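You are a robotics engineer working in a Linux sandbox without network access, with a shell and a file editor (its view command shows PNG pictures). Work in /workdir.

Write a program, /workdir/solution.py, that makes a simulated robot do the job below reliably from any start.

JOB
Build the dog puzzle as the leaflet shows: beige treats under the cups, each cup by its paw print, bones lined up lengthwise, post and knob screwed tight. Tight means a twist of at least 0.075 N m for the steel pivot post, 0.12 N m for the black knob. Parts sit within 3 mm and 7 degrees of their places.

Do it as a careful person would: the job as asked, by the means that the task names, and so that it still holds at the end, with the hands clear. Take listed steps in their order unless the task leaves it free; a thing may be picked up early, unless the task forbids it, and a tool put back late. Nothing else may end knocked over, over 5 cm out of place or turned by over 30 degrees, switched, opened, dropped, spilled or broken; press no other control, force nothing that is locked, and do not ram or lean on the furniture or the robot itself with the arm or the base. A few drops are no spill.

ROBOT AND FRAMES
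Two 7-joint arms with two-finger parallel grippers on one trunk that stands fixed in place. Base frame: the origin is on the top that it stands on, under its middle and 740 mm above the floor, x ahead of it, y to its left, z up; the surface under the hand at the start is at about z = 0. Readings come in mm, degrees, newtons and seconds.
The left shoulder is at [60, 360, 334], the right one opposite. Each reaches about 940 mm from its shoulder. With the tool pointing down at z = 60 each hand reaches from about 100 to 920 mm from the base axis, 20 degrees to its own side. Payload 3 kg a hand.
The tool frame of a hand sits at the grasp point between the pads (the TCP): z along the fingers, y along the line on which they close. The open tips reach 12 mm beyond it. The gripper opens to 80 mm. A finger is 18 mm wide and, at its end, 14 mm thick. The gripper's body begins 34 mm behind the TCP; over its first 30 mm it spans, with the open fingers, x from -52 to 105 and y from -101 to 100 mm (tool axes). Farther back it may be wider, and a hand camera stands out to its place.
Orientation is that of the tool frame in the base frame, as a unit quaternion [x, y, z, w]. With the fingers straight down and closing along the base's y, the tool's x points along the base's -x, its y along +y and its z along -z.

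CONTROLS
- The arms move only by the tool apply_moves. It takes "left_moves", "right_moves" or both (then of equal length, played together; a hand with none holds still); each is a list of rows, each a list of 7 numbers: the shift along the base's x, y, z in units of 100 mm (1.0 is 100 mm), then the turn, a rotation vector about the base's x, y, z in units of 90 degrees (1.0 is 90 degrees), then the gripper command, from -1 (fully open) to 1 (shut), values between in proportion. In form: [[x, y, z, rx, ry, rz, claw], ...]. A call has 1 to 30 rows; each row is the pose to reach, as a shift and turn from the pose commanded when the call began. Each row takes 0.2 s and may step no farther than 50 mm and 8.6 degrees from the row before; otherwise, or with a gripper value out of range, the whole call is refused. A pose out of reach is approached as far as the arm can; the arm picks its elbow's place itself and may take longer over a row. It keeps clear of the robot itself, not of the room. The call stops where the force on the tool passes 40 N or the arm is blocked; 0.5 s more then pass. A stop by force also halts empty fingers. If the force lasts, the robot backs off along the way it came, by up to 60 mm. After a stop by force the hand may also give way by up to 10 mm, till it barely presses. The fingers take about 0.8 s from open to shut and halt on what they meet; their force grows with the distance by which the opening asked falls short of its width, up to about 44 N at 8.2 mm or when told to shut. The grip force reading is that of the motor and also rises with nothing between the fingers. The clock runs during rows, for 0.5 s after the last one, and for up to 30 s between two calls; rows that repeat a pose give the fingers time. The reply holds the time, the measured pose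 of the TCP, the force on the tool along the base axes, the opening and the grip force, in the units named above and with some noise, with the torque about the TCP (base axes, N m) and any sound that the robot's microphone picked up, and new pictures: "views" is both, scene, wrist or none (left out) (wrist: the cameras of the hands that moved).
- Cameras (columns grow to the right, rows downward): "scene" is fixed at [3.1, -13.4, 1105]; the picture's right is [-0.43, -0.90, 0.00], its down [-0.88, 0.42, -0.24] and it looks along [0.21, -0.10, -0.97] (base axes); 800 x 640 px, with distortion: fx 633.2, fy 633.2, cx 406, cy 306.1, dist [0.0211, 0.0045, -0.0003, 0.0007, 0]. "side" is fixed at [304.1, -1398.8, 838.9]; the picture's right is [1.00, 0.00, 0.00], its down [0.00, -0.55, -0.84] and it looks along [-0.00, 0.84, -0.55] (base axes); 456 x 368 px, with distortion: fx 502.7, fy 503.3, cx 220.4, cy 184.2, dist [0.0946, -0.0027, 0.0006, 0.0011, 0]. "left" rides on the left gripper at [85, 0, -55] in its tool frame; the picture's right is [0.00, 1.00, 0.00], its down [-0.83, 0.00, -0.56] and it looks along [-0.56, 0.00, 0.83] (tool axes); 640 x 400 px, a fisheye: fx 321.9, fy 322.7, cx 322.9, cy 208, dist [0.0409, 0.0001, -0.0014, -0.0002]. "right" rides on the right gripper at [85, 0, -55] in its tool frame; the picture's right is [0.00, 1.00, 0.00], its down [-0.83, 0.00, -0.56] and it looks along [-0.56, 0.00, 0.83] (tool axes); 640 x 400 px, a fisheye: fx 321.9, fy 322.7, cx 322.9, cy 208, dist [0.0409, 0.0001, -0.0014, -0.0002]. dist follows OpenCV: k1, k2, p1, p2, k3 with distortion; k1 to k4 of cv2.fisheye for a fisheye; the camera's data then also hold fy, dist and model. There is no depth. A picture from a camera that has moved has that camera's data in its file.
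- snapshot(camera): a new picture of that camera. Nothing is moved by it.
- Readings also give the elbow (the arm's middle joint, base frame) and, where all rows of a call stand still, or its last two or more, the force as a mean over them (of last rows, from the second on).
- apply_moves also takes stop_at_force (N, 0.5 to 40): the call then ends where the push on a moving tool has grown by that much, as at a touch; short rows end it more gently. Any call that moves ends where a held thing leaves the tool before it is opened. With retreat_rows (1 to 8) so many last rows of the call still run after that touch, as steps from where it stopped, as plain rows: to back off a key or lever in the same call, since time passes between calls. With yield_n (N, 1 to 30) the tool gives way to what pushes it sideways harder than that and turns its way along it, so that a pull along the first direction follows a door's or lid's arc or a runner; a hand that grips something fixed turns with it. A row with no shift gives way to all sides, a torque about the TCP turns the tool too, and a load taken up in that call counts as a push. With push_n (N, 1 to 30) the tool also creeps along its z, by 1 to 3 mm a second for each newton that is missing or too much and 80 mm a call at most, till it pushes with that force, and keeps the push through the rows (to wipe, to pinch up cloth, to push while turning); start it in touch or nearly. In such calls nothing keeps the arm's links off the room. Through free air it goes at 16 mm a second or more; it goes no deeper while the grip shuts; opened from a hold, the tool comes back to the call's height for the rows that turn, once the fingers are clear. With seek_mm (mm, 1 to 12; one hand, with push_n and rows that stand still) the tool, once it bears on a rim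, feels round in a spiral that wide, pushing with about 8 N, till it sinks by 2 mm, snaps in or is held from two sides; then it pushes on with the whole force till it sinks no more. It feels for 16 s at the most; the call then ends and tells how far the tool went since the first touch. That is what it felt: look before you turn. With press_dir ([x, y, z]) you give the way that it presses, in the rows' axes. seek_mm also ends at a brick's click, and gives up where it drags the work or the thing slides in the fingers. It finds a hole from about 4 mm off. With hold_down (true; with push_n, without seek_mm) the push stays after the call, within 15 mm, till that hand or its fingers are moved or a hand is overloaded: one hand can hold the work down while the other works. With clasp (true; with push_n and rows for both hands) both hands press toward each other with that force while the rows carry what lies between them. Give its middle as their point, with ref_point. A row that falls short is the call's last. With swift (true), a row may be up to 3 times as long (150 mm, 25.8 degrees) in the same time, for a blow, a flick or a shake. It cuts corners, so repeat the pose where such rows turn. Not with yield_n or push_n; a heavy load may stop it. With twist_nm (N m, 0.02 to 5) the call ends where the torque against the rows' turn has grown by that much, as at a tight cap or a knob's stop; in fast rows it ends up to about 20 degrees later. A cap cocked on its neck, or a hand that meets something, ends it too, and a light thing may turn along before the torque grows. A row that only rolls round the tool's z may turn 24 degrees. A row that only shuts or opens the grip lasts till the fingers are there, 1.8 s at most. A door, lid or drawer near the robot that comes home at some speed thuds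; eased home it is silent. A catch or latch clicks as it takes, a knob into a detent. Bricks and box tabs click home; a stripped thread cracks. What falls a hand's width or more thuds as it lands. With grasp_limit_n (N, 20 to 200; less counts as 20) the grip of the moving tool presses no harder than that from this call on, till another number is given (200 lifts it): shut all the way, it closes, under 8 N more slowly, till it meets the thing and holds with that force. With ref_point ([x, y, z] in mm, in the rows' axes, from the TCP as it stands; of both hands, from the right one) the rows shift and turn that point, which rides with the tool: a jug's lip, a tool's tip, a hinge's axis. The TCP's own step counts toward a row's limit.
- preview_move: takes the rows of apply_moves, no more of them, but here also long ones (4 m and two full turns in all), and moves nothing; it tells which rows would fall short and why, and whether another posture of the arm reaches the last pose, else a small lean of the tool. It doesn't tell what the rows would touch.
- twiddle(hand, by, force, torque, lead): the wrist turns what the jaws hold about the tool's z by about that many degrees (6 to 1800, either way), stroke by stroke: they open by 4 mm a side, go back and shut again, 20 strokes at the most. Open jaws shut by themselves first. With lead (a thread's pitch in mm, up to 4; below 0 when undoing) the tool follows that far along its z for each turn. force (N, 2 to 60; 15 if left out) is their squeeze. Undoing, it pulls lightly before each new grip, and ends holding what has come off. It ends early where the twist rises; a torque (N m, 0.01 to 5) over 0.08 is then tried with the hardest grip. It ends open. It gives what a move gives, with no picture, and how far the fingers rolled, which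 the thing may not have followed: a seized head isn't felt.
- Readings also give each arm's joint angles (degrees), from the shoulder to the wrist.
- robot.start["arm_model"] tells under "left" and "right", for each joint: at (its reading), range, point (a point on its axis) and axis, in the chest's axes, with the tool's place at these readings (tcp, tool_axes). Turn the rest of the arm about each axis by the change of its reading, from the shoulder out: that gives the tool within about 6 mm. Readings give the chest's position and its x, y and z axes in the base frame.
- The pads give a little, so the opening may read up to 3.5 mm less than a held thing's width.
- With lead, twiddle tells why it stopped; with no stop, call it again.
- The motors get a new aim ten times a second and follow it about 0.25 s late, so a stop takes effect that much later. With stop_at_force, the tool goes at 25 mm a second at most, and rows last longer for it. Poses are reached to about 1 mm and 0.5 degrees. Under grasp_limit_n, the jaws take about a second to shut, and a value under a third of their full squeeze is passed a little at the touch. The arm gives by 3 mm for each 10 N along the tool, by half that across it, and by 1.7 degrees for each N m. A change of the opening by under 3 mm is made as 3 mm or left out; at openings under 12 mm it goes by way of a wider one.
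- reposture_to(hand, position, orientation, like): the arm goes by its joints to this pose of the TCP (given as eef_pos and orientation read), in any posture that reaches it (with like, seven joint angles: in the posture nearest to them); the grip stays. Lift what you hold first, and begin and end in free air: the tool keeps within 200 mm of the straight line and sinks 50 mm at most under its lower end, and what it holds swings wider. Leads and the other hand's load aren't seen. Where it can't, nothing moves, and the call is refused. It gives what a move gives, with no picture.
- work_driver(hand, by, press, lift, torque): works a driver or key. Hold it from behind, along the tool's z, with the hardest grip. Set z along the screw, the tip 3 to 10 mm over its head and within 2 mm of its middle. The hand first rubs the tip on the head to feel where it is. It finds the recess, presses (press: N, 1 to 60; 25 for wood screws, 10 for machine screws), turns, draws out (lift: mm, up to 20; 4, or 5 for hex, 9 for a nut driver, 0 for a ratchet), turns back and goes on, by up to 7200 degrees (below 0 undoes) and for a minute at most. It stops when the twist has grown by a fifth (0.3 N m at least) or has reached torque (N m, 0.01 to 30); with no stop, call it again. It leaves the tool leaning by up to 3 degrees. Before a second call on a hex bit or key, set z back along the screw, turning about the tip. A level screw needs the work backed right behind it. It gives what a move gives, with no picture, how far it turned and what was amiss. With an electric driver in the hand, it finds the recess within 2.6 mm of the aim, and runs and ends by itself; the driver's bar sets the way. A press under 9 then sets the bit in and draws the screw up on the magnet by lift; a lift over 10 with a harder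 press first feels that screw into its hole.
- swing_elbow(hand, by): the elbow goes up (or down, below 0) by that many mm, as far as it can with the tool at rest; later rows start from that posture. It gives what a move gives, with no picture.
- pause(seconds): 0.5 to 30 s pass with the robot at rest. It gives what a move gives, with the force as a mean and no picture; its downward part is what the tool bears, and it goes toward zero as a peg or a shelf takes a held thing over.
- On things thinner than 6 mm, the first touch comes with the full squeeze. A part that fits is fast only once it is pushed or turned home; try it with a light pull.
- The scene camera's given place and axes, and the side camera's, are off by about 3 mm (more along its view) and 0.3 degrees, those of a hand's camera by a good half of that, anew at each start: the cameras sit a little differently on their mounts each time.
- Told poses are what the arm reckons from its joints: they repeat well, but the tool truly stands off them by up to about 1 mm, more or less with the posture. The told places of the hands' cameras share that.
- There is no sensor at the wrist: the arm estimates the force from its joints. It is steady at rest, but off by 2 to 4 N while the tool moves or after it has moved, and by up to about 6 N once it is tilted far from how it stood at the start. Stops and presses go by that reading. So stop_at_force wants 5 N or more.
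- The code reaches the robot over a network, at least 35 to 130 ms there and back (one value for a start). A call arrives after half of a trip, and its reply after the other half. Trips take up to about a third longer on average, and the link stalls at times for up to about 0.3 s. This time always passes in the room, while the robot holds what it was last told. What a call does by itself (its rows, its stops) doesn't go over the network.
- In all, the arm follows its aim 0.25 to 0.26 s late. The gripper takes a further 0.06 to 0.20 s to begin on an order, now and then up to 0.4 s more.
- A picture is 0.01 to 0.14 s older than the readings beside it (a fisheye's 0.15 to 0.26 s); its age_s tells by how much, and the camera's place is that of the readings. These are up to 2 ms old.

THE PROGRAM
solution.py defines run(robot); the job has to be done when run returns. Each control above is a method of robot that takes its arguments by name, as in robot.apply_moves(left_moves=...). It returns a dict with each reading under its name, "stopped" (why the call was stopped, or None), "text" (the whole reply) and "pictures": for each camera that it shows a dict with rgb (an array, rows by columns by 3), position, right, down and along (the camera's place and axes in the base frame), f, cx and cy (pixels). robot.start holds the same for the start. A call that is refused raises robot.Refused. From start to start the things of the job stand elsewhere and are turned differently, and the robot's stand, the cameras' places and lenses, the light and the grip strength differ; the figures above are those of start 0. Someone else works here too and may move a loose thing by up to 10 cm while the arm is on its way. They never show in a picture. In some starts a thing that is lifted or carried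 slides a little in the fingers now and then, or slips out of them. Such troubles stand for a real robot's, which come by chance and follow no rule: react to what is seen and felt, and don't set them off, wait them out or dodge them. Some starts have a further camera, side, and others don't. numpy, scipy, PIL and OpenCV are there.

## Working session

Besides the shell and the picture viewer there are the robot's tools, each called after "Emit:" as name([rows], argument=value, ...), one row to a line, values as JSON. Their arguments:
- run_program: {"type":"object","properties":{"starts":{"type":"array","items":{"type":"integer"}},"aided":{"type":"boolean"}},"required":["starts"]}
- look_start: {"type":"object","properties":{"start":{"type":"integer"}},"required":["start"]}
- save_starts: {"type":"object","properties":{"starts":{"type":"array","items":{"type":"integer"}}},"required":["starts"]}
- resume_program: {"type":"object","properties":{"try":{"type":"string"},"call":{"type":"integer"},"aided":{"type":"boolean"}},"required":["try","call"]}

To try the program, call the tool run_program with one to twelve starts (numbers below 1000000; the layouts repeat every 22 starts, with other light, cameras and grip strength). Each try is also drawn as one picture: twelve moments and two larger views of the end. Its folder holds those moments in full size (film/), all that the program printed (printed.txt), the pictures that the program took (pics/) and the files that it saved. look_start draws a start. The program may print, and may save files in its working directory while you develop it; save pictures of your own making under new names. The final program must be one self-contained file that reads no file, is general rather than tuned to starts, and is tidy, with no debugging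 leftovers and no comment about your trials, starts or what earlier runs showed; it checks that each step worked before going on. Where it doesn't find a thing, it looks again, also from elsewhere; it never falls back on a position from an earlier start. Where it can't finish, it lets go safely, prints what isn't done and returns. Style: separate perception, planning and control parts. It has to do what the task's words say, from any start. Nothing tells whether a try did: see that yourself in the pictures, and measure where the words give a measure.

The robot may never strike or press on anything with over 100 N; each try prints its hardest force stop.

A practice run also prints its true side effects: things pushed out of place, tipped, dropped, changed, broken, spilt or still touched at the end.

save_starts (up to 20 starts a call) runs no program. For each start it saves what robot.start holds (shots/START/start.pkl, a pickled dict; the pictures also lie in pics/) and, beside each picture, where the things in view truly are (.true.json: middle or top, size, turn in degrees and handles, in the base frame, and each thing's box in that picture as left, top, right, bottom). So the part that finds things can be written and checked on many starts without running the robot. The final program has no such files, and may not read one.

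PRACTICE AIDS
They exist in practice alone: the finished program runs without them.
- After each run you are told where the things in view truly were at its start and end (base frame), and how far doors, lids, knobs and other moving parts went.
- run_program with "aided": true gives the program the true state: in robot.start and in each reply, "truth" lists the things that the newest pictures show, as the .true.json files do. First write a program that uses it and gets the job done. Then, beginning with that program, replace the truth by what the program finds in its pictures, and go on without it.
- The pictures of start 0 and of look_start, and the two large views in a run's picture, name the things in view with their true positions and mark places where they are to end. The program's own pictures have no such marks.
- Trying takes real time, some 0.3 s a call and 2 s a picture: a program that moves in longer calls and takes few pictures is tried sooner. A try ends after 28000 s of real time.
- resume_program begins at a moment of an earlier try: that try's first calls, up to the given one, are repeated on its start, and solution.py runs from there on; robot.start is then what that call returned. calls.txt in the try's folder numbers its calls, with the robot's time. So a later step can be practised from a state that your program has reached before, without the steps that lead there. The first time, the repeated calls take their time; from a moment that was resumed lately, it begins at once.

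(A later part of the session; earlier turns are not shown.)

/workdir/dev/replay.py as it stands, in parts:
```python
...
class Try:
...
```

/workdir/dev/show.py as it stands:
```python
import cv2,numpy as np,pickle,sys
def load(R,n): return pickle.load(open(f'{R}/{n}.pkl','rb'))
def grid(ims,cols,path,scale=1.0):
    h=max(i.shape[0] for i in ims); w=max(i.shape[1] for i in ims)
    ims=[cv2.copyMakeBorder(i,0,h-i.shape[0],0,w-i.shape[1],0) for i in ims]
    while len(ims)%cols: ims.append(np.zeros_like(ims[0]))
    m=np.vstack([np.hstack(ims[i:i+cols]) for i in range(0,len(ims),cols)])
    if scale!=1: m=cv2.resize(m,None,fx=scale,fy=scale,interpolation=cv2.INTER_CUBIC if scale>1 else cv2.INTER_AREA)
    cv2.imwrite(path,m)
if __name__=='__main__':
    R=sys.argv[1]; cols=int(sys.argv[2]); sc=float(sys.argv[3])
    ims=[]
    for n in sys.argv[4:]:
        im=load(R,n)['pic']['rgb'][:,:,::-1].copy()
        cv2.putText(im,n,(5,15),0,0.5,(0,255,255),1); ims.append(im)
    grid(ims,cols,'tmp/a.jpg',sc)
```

```bash
cd /workdir && N=60 python3 dev/sum.py 043 | cut -c1-170 | grep -v "^ [4-7] "
```

```text
== 043_start177
 10 orange b|#190 t428 plan orange bone [153.3 -521.7 0.0] right 54.10 -147.84 (p=-52, o=57.0, s=0.0, k=0.0, tip=0.0) [-99.7 0.5 -3.4 167.7 39.
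 16 white bo|#316 t654 PRINT the right hand was held up on its way down
 16 white bo|#319 t658 plan white bone [478.8 -464.6 0.0] right 11.85 113.09 (p=-16, o=57.0, s=0.0, k=0.0, tip=0.0) [-16.4 6.5 5.4 155.3 -57.3 
 17 collar  |#366 t743 lower True 3.03 [0.0 -0.5 3.0] [-2.3 -5.3 -2.2]
== 043_start197
 2 beige tre|#60 t122 steer [-11.0 32.1 1.3 -67.8 -22.9 36.6 9.9] [5.1 0.3 -6.7 -0.3 4.8 1.1 -2.4]
 2 beige tre|#62 t126 steered [-8.4 0.2 10.8 0.6 -7.5 -1.4 4.1]
 10 orange b|#190 t422 plan orange bone [132.7 -528.2 0.0] right 38.25 4.58 (p=-38, o=57.0, s=0.0, k=0.0, tip=0.0) [-41.4 -6.3 5.2 170.3 -30.6 
 10 orange b|#223 t483 held [-0.1 -0.4 -3.8] [0.1 0.3 0.3] 0.90 0.57 33.80
 12 brown tr|#254 t536 held [-0.6 -0.1 -3.1] [0.0 -0.4 0.0] 0.82 0.74 22.30
 16 white bo|#320 t652 SLIP reposture_to right [429.7 -360.7 142.5] from [446.5 -525.3 92.6] w 0.00
 16 white bo|#320 t652 TILTED white cover bone [455.0 -398.0 26.0] 90 0.00
 16 white bo|#320 t652 PRINT the right arm was stopped: stopped (right hand): the held thing left the tool; the commanded pose is now the measu
 16 white bo|#325 t659 search white bone [430.3 -362.7] []
 16 white bo|#327 t662 search white bone [375.0 -415.5] []
 16 white bo|#329 t666 search white bone [575.0 -415.5] []
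 16 white bo|#331 t670 search white bone [375.0 -165.5] [461.3 -410.2 0.0]
 16 white bo|#331 t670 plan white bone [461.3 -410.2 0.0] right 9.06 2.66 (p=0, o=57.0, s=0.0, k=0.0, tip=0.0) [-5.9 13.3 -0.0 144.9 0.0 21.9 -
 16 white bo|#333 t677 seen [461.3 -410.2 0.0] 0.14 0.00 True
 16 white bo|#335 t682 PRINT the right hand was held up on its way down
 16 white bo|#338 t686 plan white bone [461.3 -410.2 0.0] right 10.74 2.66 (p=0, o=-57.0, s=0.0, k=0.0, tip=0.0) [-9.9 0.7 1.2 165.2 -0.0 14.2 
 16 white bo|#340 t692 seen [461.3 -410.2 0.0] 0.07 0.00 True
 16 white bo|#342 t697 PRINT the right hand was held up on its way down
 16 white bo|#347 t705 search white bone [405.1 -412.9] []
 16 white bo|#349 t709 search white bone [375.0 -502.1] []
 16 white bo|#351 t713 search white bone [375.0 -252.1] [454.6 -404.0 0.0]
 16 white bo|#351 t713 plan white bone [454.6 -404.0 0.0] right 7.49 2.90 (p=0, o=57.0, s=0.0, k=0.0, tip=0.0) [-5.2 12.5 -0.0 146.2 0.0 21.3 -
 16 white bo|#353 t720 seen [454.6 -404.0 0.0] 0.15 0.00 True
 16 white bo|#355 t725 PRINT the right hand was held up on its way down
 16 white bo|#358 t729 plan white bone [454.6 -404.0 0.0] right 9.81 2.90 (p=-8, o=-57.0, s=0.0, k=0.0, tip=0.0) [-11.8 0.7 4.0 161.6 -3.5 25.6
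 16 white bo|#360 t737 seen [454.6 -404.0 0.0] 0.07 0.00 True
 16 white bo|#362 t741 PRINT the right hand was held up on its way down
 16 white bo|#365 t746 plan white bone [454.6 -404.0 0.0] right 11.84 -177.10 (p=8, o=57.0, s=0.0, k=0.0, tip=0.0) [-12.0 0.7 4.0 161.5 -3.6 25
 16 white bo|#369 t762 search white bone [397.6 -406.7] []
 16 white bo|#371 t765 search white bone [450.0 -458.8] []
 16 white bo|#371 t765 search white bone [220.0 -458.8] []
 16 white bo|#373 t768 search white bone [450.0 -208.8] [455.4 -403.9 0.0]
 16 white bo|#373 t768 plan white bone [455.4 -403.9 0.0] right 13.15 179.13 (p=8, o=57.0, s=0.0, k=0.0, tip=0.0) [-9.7 0.8 2.4 161.5 -2.1 25.7
 16 white bo|#375 t778 seen [455.4 -403.9 0.0] 0.16 0.00 True
 16 white bo|#377 t783 PRINT the right hand was held up on its way down
 16 white bo|#380 t787 PRINT Not done: white bone, collar, knob
```

View /workdir/runs/043_start197/film.png

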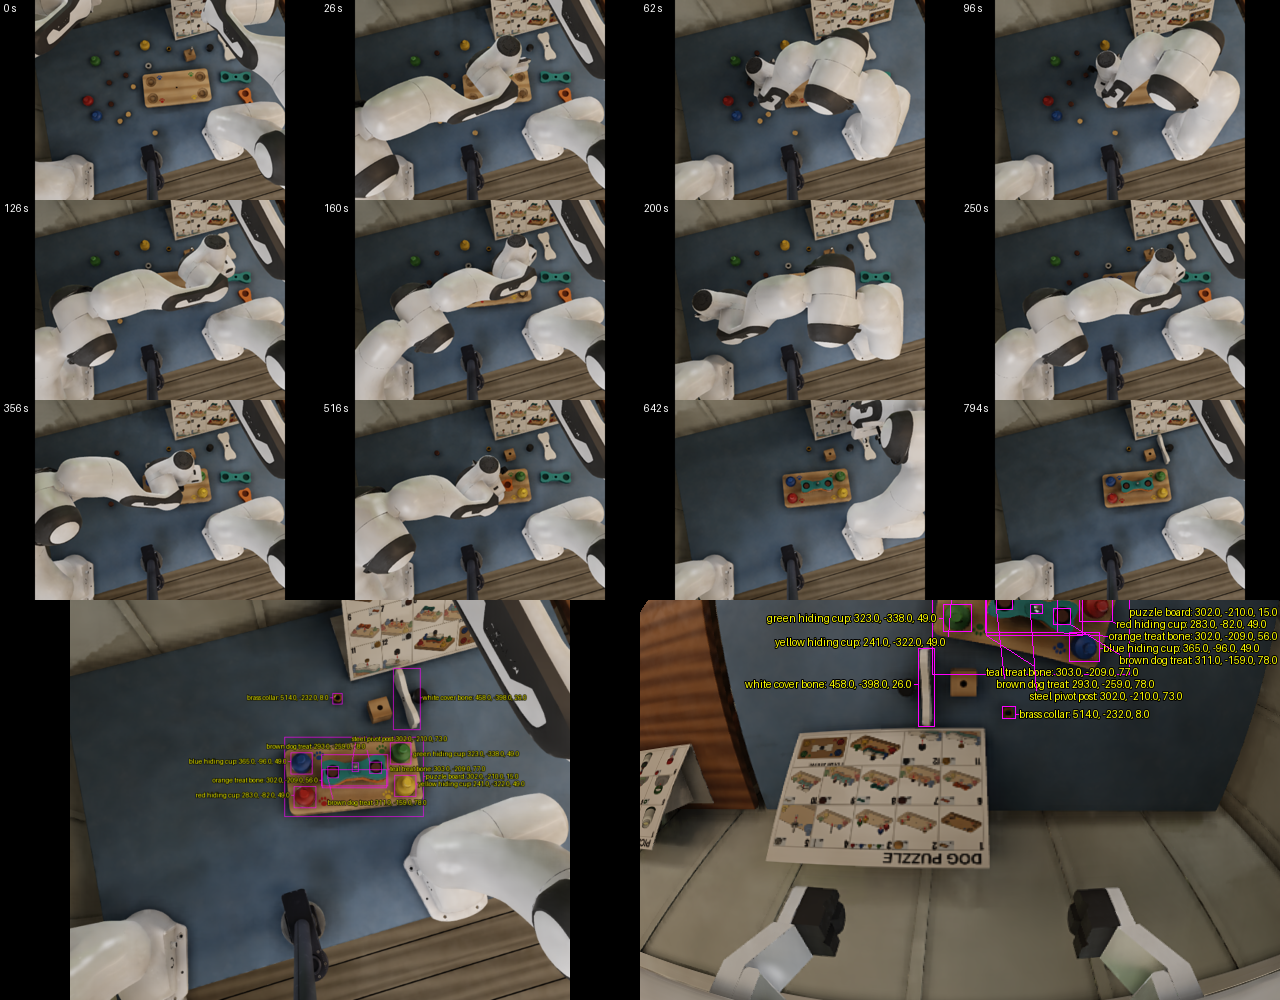

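Emit:
run_program(starts=[182,196,195,187,183,214,220,202,205,239], aided=true)

```text
start 182: the program ran to its end; ended at 909 s after 366 calls; force stops 0; side effects: none; picture: runs/044_start182/film.png
truly, at the start (base frame, mm): puzzle board middle [285.0, -228.0, 15.0], turned -80.0 degrees; beige dog treat middle [180.0, 17.0, 8.0], turned -89.0 degrees; red hiding cup middle [328.0, 164.0, 26.0], turned -161.0 degrees; beige dog treat middle [372.0, -23.0, 8.0], turned 85.0 degrees; blue hiding cup middle [184.0, 182.0, 26.0], turned -113.0 degrees; beige dog treat middle [383.0, 45.0, 8.0], turned -89.0 degrees; yellow hiding cup middle [441.0, -250.0, 26.0], turned -15.0 degrees; beige dog treat middle [256.0, 15.0, 8.0], turned -114.0 degrees; green hiding cup middle [413.0, 233.0, 26.0], turned 114.0 degrees; orange treat bone middle [111.0, -509.0, 11.0], turned -126.0 degrees; brown dog treat middle [436.0, -24.0, 8.0], turned -36.0 degrees; brown dog treat middle [342.0, 100.0, 8.0], turned -99.0 degrees; teal treat bone middle [286.0, -523.0, 11.0], turned -99.0 degrees; brown dog treat middle [487.0, -176.0, 8.0], turned 107.0 degrees; brown dog treat middle [477.0, 27.0, 8.0], turned 28.0 degrees; white cover bone middle [452.0, -482.0, 8.0], turned 24.0 degrees
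truly, at the end (base frame, mm): puzzle board middle [285.0, -227.0, 15.0], turned -80.0 degrees; red hiding cup middle [222.0, -114.0, 49.0], turned 178.0 degrees; beige dog treat middle [306.0, -101.0, 22.0], turned 80.0 degrees; blue hiding cup middle [306.0, -101.0, 49.0], turned -104.0 degrees; beige dog treat middle [347.0, -341.0, 22.0], turned -49.0 degrees; yellow hiding cup middle [265.0, -355.0, 49.0], turned -51.0 degrees; green hiding cup middle [347.0, -341.0, 49.0], turned 153.0 degrees; orange treat bone middle [285.0, -228.0, 56.0], turned 100.0 degrees; brown dog treat middle [294.0, -276.0, 57.0], turned 36.0 degrees; brown dog treat middle [276.0, -176.0, 77.0], turned -89.0 degrees; teal treat bone middle [284.0, -227.0, 77.0], turned 100.0 degrees; brown dog treat middle [275.0, -178.0, 56.0], turned 56.0 degrees; brown dog treat middle [294.0, -276.0, 78.0], turned 21.0 degrees; white cover bone middle [285.0, -227.0, 95.0], turned 100.0 degrees; grey spacer middle [286.0, -228.0, 38.0], turned -24.0 degrees; brass collar middle [285.0, -228.0, 110.0], turned -39.0 degrees

start 196: the program ran to its end; ended at 946 s after 389 calls; force stops 0; side effects: none; picture: runs/044_start196/film.png
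truly, at the start (base frame, mm): puzzle board middle [323.0, -21.0, 15.0], turned -92.0 degrees; beige dog treat middle [202.0, 205.0, 8.0], turned -115.0 degrees; red hiding cup middle [460.0, 469.0, 26.0], turned 16.0 degrees; beige dog treat middle [114.0, 224.0, 8.0], turned -20.0 degrees; blue hiding cup middle [348.0, 353.0, 26.0], turned 153.0 degrees; beige dog treat middle [282.0, 220.0, 8.0], turned -72.0 degrees; yellow hiding cup middle [458.0, 149.0, 26.0], turned -77.0 degrees; beige dog treat middle [178.0, 298.0, 8.0], turned -95.0 degrees; green hiding cup middle [566.0, 267.0, 26.0], turned 1.0 degrees; orange treat bone middle [179.0, -256.0, 11.0], turned 164.0 degrees; brown dog treat middle [385.0, 174.0, 8.0], turned 78.0 degrees; brown dog treat middle [340.0, 254.0, 8.0], turned 90.0 degrees; teal treat bone middle [310.0, -305.0, 11.0], turned -83.0 degrees; brown dog treat middle [572.0, 195.0, 8.0], turned -35.0 degrees; brown dog treat middle [435.0, 290.0, 8.0], turned -65.0 degrees; white cover bone middle [412.0, -300.0, 8.0], turned -110.0 degrees
truly, at the end (base frame, mm): puzzle board middle [323.0, -20.0, 15.0], turned -92.0 degrees; red hiding cup middle [285.0, 104.0, 49.0], turned -62.0 degrees; blue hiding cup middle [369.0, 100.0, 49.0], turned -39.0 degrees; beige dog treat middle [285.0, 103.0, 22.0], turned -89.0 degrees; yellow hiding cup middle [276.0, -141.0, 49.0], turned -80.0 degrees; green hiding cup middle [360.0, -144.0, 49.0], turned -1.0 degrees; orange treat bone middle [323.0, -20.0, 56.0], turned -92.0 degrees; brown dog treat middle [325.0, 30.0, 56.0], turned -59.0 degrees; brown dog treat middle [321.0, -70.0, 57.0], turned -167.0 degrees; teal treat bone middle [323.0, -20.0, 77.0], turned -92.0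 degrees; brown dog treat middle [321.0, -72.0, 78.0], turned -52.0 degrees; brown dog treat middle [325.0, 30.0, 77.0], turned -116.0 degrees; white cover bone middle [323.0, -20.0, 95.0], turned -92.0 degrees; grey spacer middle [323.0, -20.0, 38.0], turned -165.0 degrees; brass collar middle [323.0, -20.0, 110.0], turned 13.0 degrees; steel pivot post middle [323.0, -20.0, 73.0], turned -121.0 degrees
the part slipped out of the fingers

start 195: the program ran to its end; ended at 916 s after 369 calls; force stops 0; side effects: none; picture: runs/044_start195/film.png
truly, at the start (base frame, mm): puzzle board middle [286.0, -190.0, 15.0], turned -95.0 degrees; beige dog treat middle [125.0, -104.0, 8.0], turned -68.0 degrees; red hiding cup middle [330.0, 240.0, 26.0], turned 13.0 degrees; beige dog treat middle [198.0, 89.0, 8.0], turned 87.0 degrees; blue hiding cup middle [167.0, 206.0, 26.0], turned -98.0 degrees; beige dog treat middle [266.0, 26.0, 8.0], turned -99.0 degrees; yellow hiding cup middle [490.0, -173.0, 26.0], turned -154.0 degrees; beige dog treat middle [249.0, 141.0, 8.0], turned 169.0 degrees; green hiding cup middle [555.0, 184.0, 26.0], turned 54.0 degrees; orange treat bone middle [200.0, -478.0, 11.0], turned -129.0 degrees; brown dog treat middle [408.0, 37.0, 8.0], turned -98.0 degrees; brown dog treat middle [395.0, 103.0, 8.0], turned -91.0 degrees; teal treat bone middle [309.0, -499.0, 11.0], turned -91.0 degrees; brown dog treat middle [600.0, -122.0, 8.0], turned -147.0 degrees; brown dog treat middle [490.0, 18.0, 8.0], turned 114.0 degrees; white cover bone middle [444.0, -571.0, 8.0], turned 59.0 degrees
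truly, at the end (base frame, mm): puzzle board middle [285.0, -188.0, 15.0], turned -95.0 degrees; red hiding cup middle [253.0, -63.0, 49.0], turned 69.0 degrees; beige dog treat middle [337.0, -70.0, 22.0], turned 38.0 degrees; blue hiding cup middle [337.0, -70.0, 49.0], turned -103.0 degrees; beige dog treat middle [253.0, -63.0, 22.0], turned -91.0 degrees; yellow hiding cup middle [234.0, -306.0, 49.0], turned 126.0 degrees; beige dog treat middle [317.0, -314.0, 22.0], turned -105.0 degrees; green hiding cup middle [317.0, -313.0, 49.0], turned -12.0 degrees; orange treat bone middle [285.0, -189.0, 56.0], turned -95.0 degrees; brown dog treat middle [290.0, -138.0, 56.0], turned -164.0 degrees; brown dog treat middle [288.0, -137.0, 77.0], turned -139.0 degrees; teal treat bone middle [285.0, -188.0, 76.0], turned 85.0 degrees; brown dog treat middle [279.0, -239.0, 78.0], turned 163.0 degrees; brown dog treat middle [281.0, -239.0, 57.0], turned 169.0 degrees; white cover bone middle [285.0, -188.0, 94.0], turned 85.0 degrees; grey spacer middle [285.0, -189.0, 38.0], turned -152.0 degrees

start 187: the program ran to its end; ended at 974 s after 402 calls; force stops 0; side effects: none; picture: runs/044_start187/film.png
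truly, at the start (base frame, mm): puzzle board middle [298.0, -208.0, 15.0], turned -91.0 degrees; beige dog treat middle [131.0, -45.0, 8.0], turned 70.0 degrees; red hiding cup middle [331.0, 187.0, 26.0], turned 28.0 degrees; beige dog treat middle [43.0, 71.0, 8.0], turned 13.0 degrees; blue hiding cup middle [222.0, 123.0, 26.0], turned 39.0 degrees; beige dog treat middle [169.0, 9.0, 8.0], turned -104.0 degrees; yellow hiding cup middle [438.0, -132.0, 26.0], turned -46.0 degrees; beige dog treat middle [222.0, 7.0, 8.0], turned -148.0 degrees; green hiding cup middle [519.0, 124.0, 26.0], turned -27.0 degrees; orange treat bone middle [189.0, -471.0, 11.0], turned 33.0 degrees; brown dog treat middle [432.0, -61.0, 8.0], turned -31.0 degrees; brown dog treat middle [475.0, 38.0, 8.0], turned 127.0 degrees; teal treat bone middle [314.0, -533.0, 11.0], turned -95.0 degrees; brown dog treat middle [327.0, 52.0, 8.0], turned -77.0 degrees; brown dog treat middle [366.0, 108.0, 8.0], turned -92.0 degrees; white cover bone middle [441.0, -531.0, 8.0], turned -77.0 degrees
truly, at the end (base frame, mm): puzzle board middle [298.0, -208.0, 15.0], turned -91.0 degrees; beige dog treat middle [255.0, -331.0, 22.0], turned 100.0 degrees; red hiding cup middle [258.0, -86.0, 49.0], turned 58.0 degrees; blue hiding cup middle [342.0, -86.0, 49.0], turned 24.0 degrees; beige dog treat middle [342.0, -86.0, 22.0], turned -59.0 degrees; yellow hiding cup middle [255.0, -329.0, 49.0], turned -106.0 degrees; beige dog treat middle [259.0, -85.0, 22.0], turned -133.0 degrees; green hiding cup middle [338.0, -331.0, 49.0], turned -13.0 degrees; orange treat bone middle [298.0, -208.0, 56.0], turned 90.0 degrees; brown dog treat middle [299.0, -157.0, 57.0], turned -74.0 degrees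; brown dog treat middle [300.0, -157.0, 78.0], turned 125.0 degrees; teal treat bone middle [299.0, -208.0, 76.0], turned 89.0 degrees; brown dog treat middle [298.0, -258.0, 56.0], turned -33.0 degrees; brown dog treat middle [298.0, -258.0, 77.0], turned -121.0 degrees; white cover bone middle [299.0, -208.0, 94.0], turned -91.0 degrees; grey spacer middle [298.0, -208.0, 38.0], turned -135.0 degrees
the right arm has no clear way
the right arm has no clear way

start 183: the program ran to its end; ended at 887 s after 352 calls; force stops 0; side effects: none; picture: runs/044_start183/film.png
truly, at the start (base frame, mm): puzzle board middle [286.0, -121.0, 15.0], turned -83.0 degrees; beige dog treat middle [206.0, 158.0, 8.0], turned 178.0 degrees; red hiding cup middle [319.0, 326.0, 26.0], turned -21.0 degrees; beige dog treat middle [250.0, 235.0, 8.0], turned -174.0 degrees; blue hiding cup middle [148.0, 216.0, 26.0], turned 173.0 degrees; beige dog treat middle [291.0, 84.0, 8.0], turned -115.0 degrees; yellow hiding cup middle [440.0, -27.0, 26.0], turned -77.0 degrees; beige dog treat middle [431.0, 74.0, 8.0], turned -73.0 degrees; green hiding cup middle [528.0, 230.0, 26.0], turned -138.0 degrees; orange treat bone middle [181.0, -475.0, 11.0], turned 162.0 degrees; brown dog treat middle [241.0, 111.0, 8.0], turned -89.0 degrees; brown dog treat middle [344.0, 96.0, 8.0], turned -101.0 degrees; teal treat bone middle [340.0, -443.0, 11.0], turned -100.0 degrees; brown dog treat middle [496.0, 132.0, 8.0], turned 174.0 degrees; brown dog treat middle [300.0, 205.0, 8.0], turned -55.0 degrees; white cover bone middle [435.0, -436.0, 8.0], turned 85.0 degrees
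truly, at the end (base frame, mm): puzzle board middle [285.0, -120.0, 15.0], turned -83.0 degrees; beige dog treat middle [258.0, -246.0, 22.0], turned -146.0 degrees; red hiding cup middle [229.0, -3.0, 49.0], turned 44.0 degrees; beige dog treat middle [342.0, -236.0, 22.0], turned -152.0 degrees; blue hiding cup middle [313.0, 6.0, 49.0], turned 165.0 degrees; beige dog treat middle [228.0, -4.0, 22.0], turned -107.0 degrees; yellow hiding cup middle [258.0, -246.0, 49.0], turned -86.0 degrees; beige dog treat middle [312.0, 7.0, 22.0], turned -51.0 degrees; green hiding cup middle [341.0, -237.0, 49.0], turned -146.0 degrees; orange treat bone middle [285.0, -120.0, 56.0], turned -83.0 degrees; brown dog treat middle [290.0, -170.0, 57.0], turned -159.0 degrees; brown dog treat middle [277.0, -68.0, 56.0], turned -95.0 degrees; teal treat bone middle [285.0, -120.0, 77.0], turned 97.0 degrees; brown dog treat middle [290.0, -171.0, 78.0], turned 165.0 degrees; brown dog treat middle [279.0, -69.0, 77.0], turned -48.0 degrees; white cover bone middle [285.0, -120.0, 95.0], turned 97.0 degrees

start 214: the program ran to its end; ended at 424 s after 217 calls; force stops 0; side effects: none; picture: runs/044_start214/film.png
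truly, at the start (base frame, mm): puzzle board middle [264.0, -210.0, 15.0], turned 73.0 degrees; beige dog treat middle [173.0, 53.0, 8.0], turned 105.0 degrees; red hiding cup middle [294.0, 252.0, 26.0], turned 28.0 degrees; beige dog treat middle [140.0, 101.0, 8.0], turned 69.0 degrees; blue hiding cup middle [87.0, 175.0, 26.0], turned 76.0 degrees; beige dog treat middle [231.0, 4.0, 8.0], turned 82.0 degrees; yellow hiding cup middle [454.0, -152.0, 26.0], turned 105.0 degrees; beige dog treat middle [250.0, 94.0, 8.0], turned -45.0 degrees; green hiding cup middle [416.0, 285.0, 26.0], turned 81.0 degrees; orange treat bone middle [122.0, -500.0, 11.0], turned -118.0 degrees; brown dog treat middle [321.0, 15.0, 8.0], turned -96.0 degrees; brown dog treat middle [344.0, 81.0, 8.0], turned -111.0 degrees; teal treat bone middle [281.0, -491.0, 11.0], turned -100.0 degrees; brown dog treat middle [473.0, 30.0, 8.0], turned -113.0 degrees; brown dog treat middle [462.0, 110.0, 8.0], turned 137.0 degrees; white cover bone middle [386.0, -560.0, 8.0], turned -88.0 degrees
truly, at the end (base frame, mm): puzzle board middle [263.0, -202.0, 15.0], turned 73.0 degrees; red hiding cup middle [268.0, -331.0, 49.0], turned 90.0 degrees; blue hiding cup middle [187.0, -307.0, 49.0], turned 160.0 degrees; beige dog treat middle [265.0, -329.0, 22.0], turned 112.0 degrees; yellow hiding cup middle [340.0, -97.0, 49.0], turned 115.0 degrees; beige dog treat middle [341.0, -98.0, 22.0], turned -94.0 degrees; green hiding cup middle [258.0, -74.0, 49.0], turned 4.0 degrees; orange treat bone middle [122.0, -500.0, 11.0], turned -118.0 degrees; brown dog treat middle [321.0, 15.0, 8.0], turned -96.0 degrees; brown dog treat middle [344.0, 81.0, 8.0], turned -111.0 degrees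; teal treat bone middle [281.0, -491.0, 11.0], turned -100.0 degrees; brown dog treat middle [473.0, 30.0, 8.0], turned -113.0 degrees; brown dog treat middle [462.0, 110.0, 8.0], turned 137.0 degrees; white cover bone middle [386.0, -560.0, 8.0], turned -88.0 degrees; grey spacer middle [427.0, -74.0, 8.0], turned 154.0 degrees; brass collar middle [549.0, -283.0, 8.0], turned -32.0 degrees
the left hand was held up on its way down
the left hand was held up on its way down
the left hand was held up on its way down
the left hand was held up on its way down
the left hand was held up on its way down
the left hand was held up on its way down
Not done: post, spacer, orange bone, brown treat, brown treat, teal bone, brown treat, brown treat, white bone, collar, knob
the left hand was held up on its way down
the left hand was held up on its way down
the left hand was held up on its way down

start 220: the program ran to its end; ended at 935 s after 380 calls; force stops 0; side effects: none; picture: runs/044_start220/film.png
truly, at the start (base frame, mm): puzzle board middle [318.0, -225.0, 15.0], turned -89.0 degrees; beige dog treat middle [156.0, -66.0, 8.0], turned 114.0 degrees; red hiding cup middle [368.0, 162.0, 26.0], turned 21.0 degrees; beige dog treat middle [112.0, 7.0, 8.0], turned -60.0 degrees; blue hiding cup middle [220.0, 182.0, 26.0], turned -44.0 degrees; beige dog treat middle [353.0, -1.0, 8.0], turned -104.0 degrees; yellow hiding cup middle [507.0, -106.0, 26.0], turned 54.0 degrees; beige dog treat middle [346.0, 66.0, 8.0], turned -170.0 degrees; green hiding cup middle [637.0, 49.0, 26.0], turned -67.0 degrees; orange treat bone middle [112.0, -528.0, 11.0], turned 80.0 degrees; brown dog treat middle [240.0, -15.0, 8.0], turned 23.0 degrees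; brown dog treat middle [261.0, 65.0, 8.0], turned -113.0 degrees; teal treat bone middle [301.0, -509.0, 11.0], turned -54.0 degrees; brown dog treat middle [522.0, -11.0, 8.0], turned -147.0 degrees; brown dog treat middle [572.0, -52.0, 8.0], turned -173.0 degrees; white cover bone middle [414.0, -480.0, 8.0], turned -90.0 degrees
truly, at the end (base frame, mm): puzzle board middle [316.0, -226.0, 15.0], turned -89.0 degrees; beige dog treat middle [271.0, -105.0, 22.0], turned 130.0 degrees; red hiding cup middle [272.0, -105.0, 49.0], turned -8.0 degrees; beige dog treat middle [277.0, -349.0, 22.0], turned -30.0 degrees; blue hiding cup middle [356.0, -104.0, 49.0], turned -100.0 degrees; beige dog treat middle [355.0, -103.0, 22.0], turned -103.0 degrees; yellow hiding cup middle [278.0, -348.0, 49.0], turned 10.0 degrees; green hiding cup middle [362.0, -346.0, 49.0], turned -65.0 degrees; orange treat bone middle [316.0, -225.0, 56.0], turned 92.0 degrees; brown dog treat middle [315.0, -173.0, 57.0], turned -95.0 degrees; teal treat bone middle [317.0, -225.0, 77.0], turned 91.0 degrees; brown dog treat middle [317.0, -276.0, 56.0], turned -84.0 degrees; brown dog treat middle [317.0, -276.0, 77.0], turned 132.0 degrees; white cover bone middle [317.0, -225.0, 95.0], turned 90.0 degrees; grey spacer middle [316.0, -227.0, 38.0], turned -92.0 degrees; brass collar middle [317.0, -226.0, 110.0], turned -97.0 degrees

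start 202: the program ran to its end; ended at 962 s after 379 calls; force stops 0; side effects: none; picture: runs/044_start202/film.png
truly, at the start (base frame, mm): puzzle board middle [257.0, 181.0, 15.0], turned 89.0 degrees; beige dog treat middle [188.0, 377.0, 8.0], turned 138.0 degrees; red hiding cup middle [318.0, 570.0, 26.0], turned -77.0 degrees; beige dog treat middle [149.0, 477.0, 8.0], turned -141.0 degrees; blue hiding cup middle [132.0, 587.0, 26.0], turned 16.0 degrees; beige dog treat middle [241.0, 419.0, 8.0], turned -47.0 degrees; yellow hiding cup middle [425.0, 359.0, 26.0], turned -111.0 degrees; beige dog treat middle [283.0, 480.0, 8.0], turned -108.0 degrees; green hiding cup middle [532.0, 568.0, 26.0], turned 165.0 degrees; orange treat bone middle [210.0, -105.0, 11.0], turned 80.0 degrees; brown dog treat middle [357.0, 391.0, 8.0], turned -80.0 degrees; brown dog treat middle [356.0, 439.0, 8.0], turned 144.0 degrees; teal treat bone middle [304.0, -137.0, 11.0], turned -98.0 degrees; brown dog treat middle [516.0, 343.0, 8.0], turned 75.0 degrees; brown dog treat middle [452.0, 542.0, 8.0], turned -93.0 degrees; white cover bone middle [434.0, -200.0, 8.0], turned -31.0 degrees
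truly, at the end (base frame, mm): puzzle board middle [257.0, 181.0, 15.0], turned 89.0 degrees; beige dog treat middle [217.0, 304.0, 22.0], turned 79.0 degrees; red hiding cup middle [298.0, 59.0, 49.0], turned 132.0 degrees; beige dog treat middle [302.0, 304.0, 22.0], turned -122.0 degrees; blue hiding cup middle [214.0, 60.0, 49.0], turned -89.0 degrees; beige dog treat middle [214.0, 59.0, 22.0], turned 28.0 degrees; yellow hiding cup middle [301.0, 302.0, 49.0], turned -67.0 degrees; beige dog treat middle [298.0, 58.0, 22.0], turned -124.0 degrees; green hiding cup middle [217.0, 304.0, 49.0], turned -166.0 degrees; orange treat bone middle [258.0, 181.0, 56.0], turned 90.0 degrees; brown dog treat middle [258.0, 130.0, 57.0], turned -51.0 degrees; brown dog treat middle [258.0, 231.0, 56.0], turned -22.0 degrees; teal treat bone middle [257.0, 181.0, 77.0], turned -91.0 degrees; brown dog treat middle [256.0, 130.0, 78.0], turned 134.0 degrees; brown dog treat middle [257.0, 232.0, 77.0], turned -168.0 degrees; white cover bone middle [257.0, 181.0, 95.0], turned 88.0 degrees

start 205: the program ran to its end; ended at 902 s after 350 calls; force stops 0; side effects: none; picture: runs/044_start205/film.png
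truly, at the start (base frame, mm): puzzle board middle [286.0, -121.0, 15.0], turned -83.0 degrees; beige dog treat middle [206.0, 158.0, 8.0], turned 178.0 degrees; red hiding cup middle [319.0, 326.0, 26.0], turned -21.0 degrees; beige dog treat middle [250.0, 235.0, 8.0], turned -174.0 degrees; blue hiding cup middle [148.0, 216.0, 26.0], turned 173.0 degrees; beige dog treat middle [291.0, 84.0, 8.0], turned -115.0 degrees; yellow hiding cup middle [440.0, -27.0, 26.0], turned -77.0 degrees; beige dog treat middle [431.0, 74.0, 8.0], turned -73.0 degrees; green hiding cup middle [528.0, 230.0, 26.0], turned -138.0 degrees; orange treat bone middle [181.0, -475.0, 11.0], turned 162.0 degrees; brown dog treat middle [241.0, 111.0, 8.0], turned -89.0 degrees; brown dog treat middle [344.0, 96.0, 8.0], turned -101.0 degrees; teal treat bone middle [340.0, -443.0, 11.0], turned -100.0 degrees; brown dog treat middle [496.0, 132.0, 8.0], turned 174.0 degrees; brown dog treat middle [300.0, 205.0, 8.0], turned -55.0 degrees; white cover bone middle [435.0, -436.0, 8.0], turned 85.0 degrees
truly, at the end (base frame, mm): puzzle board middle [285.0, -119.0, 15.0], turned -83.0 degrees; beige dog treat middle [258.0, -245.0, 22.0], turned -145.0 degrees; red hiding cup middle [228.0, -3.0, 49.0], turned -90.0 degrees; beige dog treat middle [341.0, -235.0, 22.0], turned -152.0 degrees; blue hiding cup middle [312.0, 7.0, 49.0], turned 180.0 degrees; beige dog treat middle [228.0, -3.0, 22.0], turned -121.0 degrees; yellow hiding cup middle [258.0, -245.0, 49.0], turned -115.0 degrees; beige dog treat middle [313.0, 8.0, 22.0], turned -81.0 degrees; green hiding cup middle [341.0, -235.0, 49.0], turned 139.0 degrees; orange treat bone middle [285.0, -119.0, 56.0], turned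 96.0 degrees; brown dog treat middle [291.0, -171.0, 57.0], turned -158.0 degrees; brown dog treat middle [279.0, -69.0, 56.0], turned -140.0 degrees; teal treat bone middle [284.0, -119.0, 77.0], turned 97.0 degrees; brown dog treat middle [291.0, -170.0, 78.0], turned 151.0 degrees; brown dog treat middle [279.0, -69.0, 77.0], turned -108.0 degrees; white cover bone middle [285.0, -119.0, 95.0], turned 97.0 degrees

start 239: the program ran to its end; ended at 924 s after 375 calls; force stops 0; side effects: none; picture: runs/044_start239/film.png
truly, at the start (base frame, mm): puzzle board middle [286.0, -190.0, 15.0], turned -95.0 degrees; beige dog treat middle [125.0, -104.0, 8.0], turned -68.0 degrees; red hiding cup middle [330.0, 240.0, 26.0], turned 13.0 degrees; beige dog treat middle [198.0, 89.0, 8.0], turned 87.0 degrees; blue hiding cup middle [168.0, 206.0, 26.0], turned -98.0 degrees; beige dog treat middle [266.0, 26.0, 8.0], turned -100.0 degrees; yellow hiding cup middle [490.0, -173.0, 26.0], turned -154.0 degrees; beige dog treat middle [249.0, 141.0, 8.0], turned 169.0 degrees; green hiding cup middle [555.0, 184.0, 26.0], turned 54.0 degrees; orange treat bone middle [200.0, -478.0, 11.0], turned -129.0 degrees; brown dog treat middle [408.0, 36.0, 8.0], turned -98.0 degrees; brown dog treat middle [395.0, 103.0, 8.0], turned -91.0 degrees; teal treat bone middle [309.0, -500.0, 11.0], turned -91.0 degrees; brown dog treat middle [600.0, -122.0, 8.0], turned -147.0 degrees; brown dog treat middle [490.0, 18.0, 8.0], turned 114.0 degrees; white cover bone middle [444.0, -571.0, 8.0], turned 58.0 degrees
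truly, at the end (base frame, mm): puzzle board middle [287.0, -187.0, 15.0], turned -95.0 degrees; beige dog treat middle [235.0, -305.0, 22.0], turned -55.0 degrees; red hiding cup middle [255.0, -62.0, 49.0], turned 69.0 degrees; beige dog treat middle [339.0, -69.0, 22.0], turned 39.0 degrees; blue hiding cup middle [339.0, -69.0, 49.0], turned -102.0 degrees; beige dog treat middle [255.0, -62.0, 22.0], turned -118.0 degrees; yellow hiding cup middle [235.0, -305.0, 49.0], turned 142.0 degrees; beige dog treat middle [319.0, -313.0, 22.0], turned -121.0 degrees; green hiding cup middle [319.0, -311.0, 49.0], turned -42.0 degrees; orange treat bone middle [287.0, -188.0, 56.0], turned -94.0 degrees; brown dog treat middle [291.0, -136.0, 56.0], turned -167.0 degrees; brown dog treat middle [293.0, -136.0, 77.0], turned -143.0 degrees; teal treat bone middle [287.0, -188.0, 77.0], turned 85.0 degrees; brown dog treat middle [283.0, -238.0, 78.0], turned 161.0 degrees; brown dog treat middle [284.0, -238.0, 57.0], turned 170.0 degrees; white cover bone middle [287.0, -187.0, 94.0], turned 85.0 degrees
```

```bash
cd /workdir; N=22 python3 dev/sum.py 044 | cut -c1-150 | grep -v "stopped: stopped in row 3\| seek \|TILTED"
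```

```text
== 044_start182
            |#12 t26 calib left [3.3 -2.2 1.0 -0.0 -0.1 -0.2] 0.81 [286.0 -228.7 0.0] -80.37
 5 blue cup |#103 t206 seen [184.5 182.5 0.0] 0.61 6.05 False
 8 post     |#166 t395 twiddle True 396.00 [283.9, -227.2, 102.9]
 10 orange b|#185 t428 plan orange bone [111.7 -508.3 0.0] right 27.08 -126.14 (p=-45, o=57.0, s=0.0, k=0.0, tip=0.0) [-96.2 -0.8 -3.1 165.5 21
== 044_start183
 9 spacer   |#176 t406 lower True 37.07 [-0.0 -0.4 37.1] [-0.3 0.1 -0.1]
 10 orange b|#181 t415 plan orange bone [179.0 -473.3 0.0] right 47.18 161.24 (p=16, o=0.0, s=0.0, k=0.0, tip=0.0) [-70.2 13.7 40.6 158.5 155.5
 10 orange b|#194 t439 steer [45.4 -11.0 -25.7 0.4 -49.8 22.5 -51.0] [-5.1 0.4 4.7 -1.0 3.5 -0.5 -4.1]
 10 orange b|#196 t444 steered [-17.3 0.0 17.6 1.4 -6.5 -0.7 7.0]
 10 orange b|#197 t444 steer [62.7 -11.0 -43.4 -1.0 -43.3 23.3 -58.0] [-46.5 -1.0 47.0 -1.4 9.4 5.2 -6.3]
 10 orange b|#198 t444 steer [-16.4 -39.4 9.8 11.4 -53.9 35.5 53.3] [-4.4 -2.2 5.2 -0.7 5.6 2.6 -3.8]
 10 orange b|#200 t447 steered [1.5 0.5 -1.7 0.3 -1.1 -0.8 0.5]
 11 brown tr|#225 t491 rest brown treat [-0.5 3.2 2.5] 0.00 0.74 1.00
== 044_start187
 9 spacer   |#186 t434 lower True 36.06 [0.1 -0.3 36.1] [0.3 -2.1 -2.5]
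 10 orange b|#191 t444 plan orange bone [190.3 -471.4 0.0] right 59.95 -169.13 (p=16, o=0.0, s=0.0, k=-22, tip=0.0) [-63.6 13.0 46.4 161.4 143.
 10 orange b|#204 t472 steer [57.7 10.7 -23.3 -17.2 -61.4 43.7 -51.0] [-18.9 -0.1 18.9 -0.0 0.2 0.2 -0.1]
 10 orange b|#206 t473 steer [56.3 15.1 -21.1 -6.9 -57.5 37.4 -54.3] [-21.0 -0.1 20.9 -0.0 0.1 0.1 -0.0]
 10 orange b|#208 t475 steer [54.5 17.0 -20.2 -1.0 -55.4 38.0 -56.2] [-24.5 -0.7 23.9 -0.1 1.3 1.2 -0.4]
 10 orange b|#210 t477 steer [54.4 22.8 -20.7 11.2 -54.5 37.9 -56.7] [-23.7 -2.1 21.0 -0.4 4.4 3.6 -1.3]
 10 orange b|#210 t477 PRINT the right arm has no clear way
 10 orange b|#214 t482 steer [79.2 31.8 -40.2 19.8 -127.0 -33.5 39.9] [-66.4 -34.5 45.0 -10.8 143.5 61.2 -100.2]
 10 orange b|#217 t487 steer [56.1 13.4 -36.3 18.7 -117.7 -10.2 25.5] [-17.4 0.7 15.7 0.7 5.2 -1.0 -5.5]
 10 orange b|#219 t489 steer [50.1 22.7 -35.7 17.0 -117.9 -19.3 24.2] [35.4 -46.8 -38.7 25.0 88.6 65.3 -106.1]
 10 orange b|#221 t491 steer [50.7 7.7 -36.5 25.7 -120.7 -19.1 26.5] [30.0 -41.4 -25.0 25.3 89.4 62.8 -106.7]
 10 orange b|#221 t491 PRINT the right arm has no clear way
 13 teal bon|#284 t603 search teal bone [298.2 -258.0] [314.5 -533.4 0.0]
== 044_start195
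            |#12 t27 calib left [-0.1 0.4 3.3 -0.2 -0.0 -0.0] 0.87 [286.7 -189.6 0.0] -94.79
 10 orange b|#186 t428 plan orange bone [200.3 -477.0 0.0] right 40.77 -129.08 (p=-52, o=57.0, s=0.0, k=0.0, tip=0.0) [-80.6 -0.2 -3.6 168.8 39
 15 brown tr|#304 t645 rest brown treat [-0.9 1.3 2.3] 0.00 0.41 1.00
== 044_start196
 5 blue cup |#104 t211    stopped: stopped in row 2 (right hand): the held thing left the tool; the commanded pose is now the measured one
 5 blue cup |#104 t211 SLIP apply_moves right [347.7 353.0 119.6] from [347.7 353.2 74.8] w 0.00
 5 blue cup |#104 t211 PRINT the part slipped out of the fingers
 5 blue cup |#107 t215 plan blue cup [386.5 410.8 0.0] left 28.55 -124.95 (p=16, o=np.float64(-17.504079755808526), s=0.0, k=0, tip=-81) [-6.2 
 5 blue cup |#113 t233 bottom [385.9 409.2 -0.3] 0.52 0.59 [-12.5 0.4 20.2]
 5 blue cup |#127 t260 seen [475.2 41.8 0.0] 0.74 13.45 False
 9 spacer   |#207 t460 lower True 35.96 [-0.2 -0.2 36.0] [-0.1 -0.1 0.6]
 10 orange b|#212 t472 plan orange bone [179.7 -256.4 0.0] left 9.57 163.92 (p=0, o=-57.0, s=0.0, k=0.0, tip=0.0) [39.0 46.0 40.1 100.7 -38.6 4
 10 orange b|#240 t520 held [0.2 -0.4 -6.0] [-0.2 -0.7 0.1] 0.90 0.77 33.60
 17 collar  |#358 t730 lower True 14.47 [0.4 0.0 14.5] [0.2 0.3 0.8]
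== 044_start202
 2 beige tre|#55 t128 plan beige treat [150.1 475.7 0.0] left 45.67 -110.00 (p=13, o=-6, s=np.float64(0.0), k=0.0, tip=0.0) [-15.4 11.2 -49.2 1
 2 beige tre|#74 t166 rest beige treat [0.5 2.9 2.4] 0.00 0.84 1.00
 3 beige tre|#74 t166 plan yellow cup [424.3 358.6 0.0] right 11.03 120.00 (p=30, o=0, s=0.0, k=0.0, tip=0.0) [60.1 55.9 -1.4 67.8 38.1 47.2 -8
 3 beige tre|#87 t196 rake [188.1 376.9 0.0] 0.64 [200.5 378.5 71.8] [255.1 377.8 50.3] 0.00
 12 brown tr|#264 t598 steer [3.3 -29.8 -2.5 24.9 9.6 52.1 160.8] [20.4 3.1 -27.1 -0.3 14.6 1.2 -9.0]
 12 brown tr|#266 t599 steer [3.8 -24.2 -3.4 22.0 10.1 49.3 160.8] [19.3 2.7 -25.6 -0.3 13.7 1.1 -8.4]
 15 brown tr|#325 t703 rest brown treat [-0.4 -0.5 2.3] 0.00 0.39 1.00
== 044_start205
            |#20 t44 calib right [-0.1 1.7 2.3 -0.1 0.1 0.1] 0.89 [285.4 -121.9 -0.0] -83.32
 10 orange b|#178 t418 plan orange bone [178.8 -477.3 0.0] right 57.33 161.53 (p=16, o=0.0, s=0.0, k=0.0, tip=0.0) [-70.8 13.9 40.4 158.2 154.8
 13 teal bon|#249 t552 lower True 42.80 [0.3 0.7 42.8] [-0.6 1.6 -0.6]
 14 brown tr|#272 t598 rest brown treat [-0.6 1.4 4.0] 0.00 0.60 1.00
== 044_start214
 1 beige tre|#39 t103 seen [172.4 53.2 0.0] 0.34 1.10 False
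 1 beige tre|#46 t116 held [-0.0 -0.3 -2.4] [0.1 -0.9 -0.0] 0.83 0.78 22.00
 2 beige tre|#64 t147 base board [2.6 -1.0 -0.3] -0.25 0.97 0.91
 8 post     |#160 t319 PRINT the left hand was held up on its way down
 8 post     |#164 t325 base board [-0.7 3.3 0.2] 0.09 0.98 0.62
 8 post     |#166 t328 PRINT the left hand was held up on its way down
 8 post     |#170 t335 held [-0.1 0.3 -0.4] [-0.1 -0.3 -0.0] 0.32 0.49 6.60
 8 post     |#171 t338 PRINT the left hand was held up on its way down
 8 post     |#175 t345 base board [-0.1 4.1 0.2] -0.22 0.97 0.64
 8 post     |#177 t348 PRINT the left hand was held up on its way down
 8 post     |#183 t356 PRINT the left hand was held up on its way down
 8 post     |#188 t365 PRINT the left hand was held up on its way down
 8 post     |#190 t367 PRINT Not done: post, spacer, orange bone, brown treat, brown treat, teal bone, brown treat, brown treat, white bone, co
 8 post     |#192 t370 held [-0.2 0.2 0.7] [-0.2 -0.6 0.0] 0.32 0.47 6.60
 8 post     |#193 t372 PRINT the left hand was held up on its way down
 8 post     |#197 t378 held [-19.9 0.4 -3.5] [-0.1 14.6 -0.0] 0.48 0.52 6.60
 8 post     |#198 t380 PRINT the left hand was held up on its way down
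 8 post     |#203 t388 PRINT the left hand was held up on its way down
 8 post     |#207 t394 held [-20.1 0.6 1.2] [0.3 14.3 -0.1] 0.61 0.62 6.60
 8 post     |#209 t398 lower True 35.32 [0.3 -0.0 35.3] [-3.2 -1.9 2.5]
 8 post     |#211 t414 lower False -6.38 [3.0 0.3 -6.4] [-3.7 -1.6 3.3]
== 044_start220
 5 blue cup |#102 t203 seen [220.5 182.2 0.0] 0.71 5.13 False
 5 blue cup |#112 t220 lower True 4.64 [0.2 0.0 4.6] [1.1 0.0 -0.9]
 10 orange b|#186 t422 plan orange bone [114.5 -527.9 0.0] right 21.06 -99.45 (p=-38, o=57.0, s=0.0, k=0.0, tip=0.0) [-82.7 -0.2 -1.8 161.7 11.
 16 white bo|#324 t666 lower True 30.04 [-0.0 0.2 30.0] [1.6 1.2 0.4]
 17 collar  |#334 t694 seen [155.5 -249.0 0.0] 0.85 5.52 False
 17 collar  |#336 t698 bottom [155.5 -248.9 0.1] 0.53 1.00 [7.5 -0.4 16.4]
 18 knob    |#374 t926 twiddle True 710.00 [315.6, -225.8, 137.5]
== 044_start239
 8 post     |#163 t309 lower True 8.39 [0.2 -1.3 8.4] [1.1 -2.0 1.5]
 10 orange b|#189 t427 plan orange bone [203.5 -478.2 0.0] right 40.31 -128.87 (p=-52, o=57.0, s=0.0, k=0.0, tip=0.0) [-79.9 0.0 -3.5 168.4 40.
 17 collar  |#339 t705 lower True 13.07 [-0.7 -0.2 13.1] [1.1 -1.0 1.6]
```

```bash
cd /workdir && grep -A32 "STEP 8 " runs/044_start214/log.txt | cut -c1-200; cat > dev/dump.py <<'E'
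import sys; sys.path.insert(0,'dev')
from replay import *
def dump(R,a,b):
    T=Try(R)
    for n in range(a,min(b,len(T.rec))):
        name,kw,rep=T.rec[n]
        side=kw.get('hand') or ('left' if 'left_moves' in kw else 'right')
        if isinstance(rep,dict) and side+'_eef_pos' in rep: print(n,name[:5],side[0],np.round(kw.get('position',[])),'->',np.round(rep[side+'_eef_pos'],1),np.round(rep[side+'_joint angles']),np.round(rep[side+'_wrist_force']),rep[side+'_gripper_width'],str(rep.get('stopped'))[:30],'P'*bool(rep.get('pictures')))
        else: print(n,name[:5],str(rep if isinstance(rep,str) else rep.get('text'))[:150])
if __name__=='__main__': dump(sys.argv[1],int(sys.argv[2]),int(sys.argv[3]))
E
python3 dev/dump.py 044_start214 148 168
```

```text
#149 t299 STEP 8 post
#149 t299 plan post [450.5 -324.6 6.2] left 1.79 -89.85 Grip(width=12, pitch=0, offset=0.0, side=0.0, skew=0.0, tip=0.0) [60.3 57.9 0.0 53.1 -0.0 69.0 -29.5] -46.62 direct
#151 t304 seen [448.8 -325.8 6.2] 1.00 2.08 False
#153 t309 bottom [449.3 -324.7 6.7] 0.83 0.75 [0.7 0.1 83.4]
#154 t310 grip 12.10 38.70
#158 t316 held [-0.2 -0.0 -0.6] [-0.1 1.0 0.0] 0.59 0.46 6.60
#158 t316 base board [-0.5 -0.5 0.0] -0.04 0.99 0.63
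#160 t319 PRINT the left hand was held up on its way down
#164 t325 held [-0.3 0.3 0.2] [0.0 0.5 0.0] 0.56 0.47 6.60
#164 t325 base board [-0.7 3.3 0.2] 0.09 0.98 0.62
#166 t328 PRINT the left hand was held up on its way down
#170 t335 held [-0.1 0.3 -0.4] [-0.1 -0.3 -0.0] 0.32 0.49 6.60
#171 t338 PRINT the left hand was held up on its way down
#175 t345 held [-0.3 -0.4 0.1] [0.2 0.4 0.0] 0.57 0.47 6.60
#175 t345 base board [-0.1 4.1 0.2] -0.22 0.97 0.64
#177 t348 PRINT the left hand was held up on its way down
#181 t353 held [-0.5 0.2 0.4] [0.0 0.6 -0.0] 0.61 0.47 6.60
#181 t353 base board [0.3 0.1 0.1] -0.01 0.99 0.62
#183 t356 PRINT the left hand was held up on its way down
#187 t363 held [-0.3 0.0 0.2] [-0.0 -0.8 -0.0] 0.38 0.47 6.60
#188 t365 PRINT the left hand was held up on its way down
#190 t367 PRINT Not done: post, spacer, orange bone, brown treat, brown treat, teal bone, brown treat, brown treat, white bone, collar, knob
#192 t370 held [-0.2 0.2 0.7] [-0.2 -0.6 0.0] 0.32 0.47 6.60
#193 t372 PRINT the left hand was held up on its way down
#197 t378 held [-19.9 0.4 -3.5] [-0.1 14.6 -0.0] 0.48 0.52 6.60
#198 t380 PRINT the left hand was held up on its way down
#202 t386 held [-0.1 -0.0 -1.0] [0.1 0.1 0.0] 0.44 0.51 6.60
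#203 t388 PRINT the left hand was held up on its way down
#207 t394 held [-20.1 0.6 1.2] [0.3 14.3 -0.1] 0.61 0.62 6.60
#209 t398 lower True 35.32 [0.3 -0.0 35.3] [-3.2 -1.9 2.5]
#210 t410 seek [3.5 -0.3 -36.2]
#211 t414 lower False -6.38 [3.0 0.3 -6.4] [-3.7 -1.6 3.3]
#217 t424 END real 558.99 cpu 52.57
148 apply l [] -> [258.6 -79.6  99.4] [ 63.  16.   2. 135.   4.  37.  15.] [-1. -2.  0.] 31.9 None 
149 apply l [] -> [258.4 -80.2 144.6] [ 62.  10.   3. 135.   4.  43.  16.] [-3. -1.  1.] 31.9 None P
150 repos l [ 451. -325.  165.] -> [ 450.1 -324.7  165.3] [ 60.  58.   2.  53.  -1.  69. -29.] [-3. -2.  2.] 31.9 None 
151 apply l [] -> [ 450.3 -324.7  165.4] [ 60.  58.   2.  53.  -1.  69. -29.] [-3. -2.  2.] 26.0 None P
152 previ every row is in reach
153 apply l [] -> [ 448.8 -325.2   90.1] [ 60.  64.   2.  54.  -2.  62. -29.] [-2. -2.  0.] 26.0 None P
154 apply l [] -> [ 448.7 -325.4   90.6] [ 60.  64.   2.  53.  -2.  63. -29.] [-3. -3.  1.] 12.1 None 
155 apply l [] -> [ 449.1 -326.   119.4] [ 60.  62.   2.  53.  -2.  66. -28.] [-2. -4.  0.] 6.6 None 
156 apply l [] -> [ 448.9 -325.7  164.4] [ 60.  58.   2.  52.  -2.  70. -28.] [-3. -3. -3.] 6.6 None 
157 repos l [ 264. -209.  181.] -> [ 263.6 -208.6  181.3] [ 70.  20.   0. 115.  -0.  45.  24.] [-0. -5.  2.] 6.6 None 
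158 apply l [] -> [ 263.8 -208.9  181.2] [ 70.  20.   0. 115.  -0.  45.  24.] [-1. -5.  2.] 6.6 None P
159 previ every row is in reach
160 apply l [] -> [ 263.4 -209.4  135.3] [ 70.  25.   0. 116.  -1.  38.  24.] [ 0. -3.  1.] 6.6 stopped in row 12 (left hand): 
161 apply l [] -> [ 262.7 -209.1  200.3] [ 70.  18.   1. 115.  -1.  46.  24.] [-3. -2. -1.] 6.6 None 
162 apply l [] -> [ 262.8 -209.3  200.1] [ 70.  18.   1. 115.  -1.  46.  24.] [-3. -2. -1.] 6.6 None P
163 repos l [ 263. -210.  181.] -> [ 262.4 -209.7  181.1] [ 69.  20.   1. 115.  -0.  45.  24.] [-2. -4.  0.] 6.6 None 
164 apply l [] -> [ 262.5 -209.4  181.2] [ 69.  20.   1. 115.  -0.  45.  24.] [-2. -4.  0.] 6.6 None P
165 previ every row is in reach
166 apply l [] -> [ 262.7 -206.1  135.4] [ 69.  24.   1. 118.  -2.  37.  25.] [-3. -2.  2.] 6.6 stopped in row 12 (left hand): 
167 apply l [] -> [ 261.7 -205.7  200.3] [ 69.  17.   2. 116.  -2.  45.  25.] [-2. -2.  0.] 6.6 None 
```

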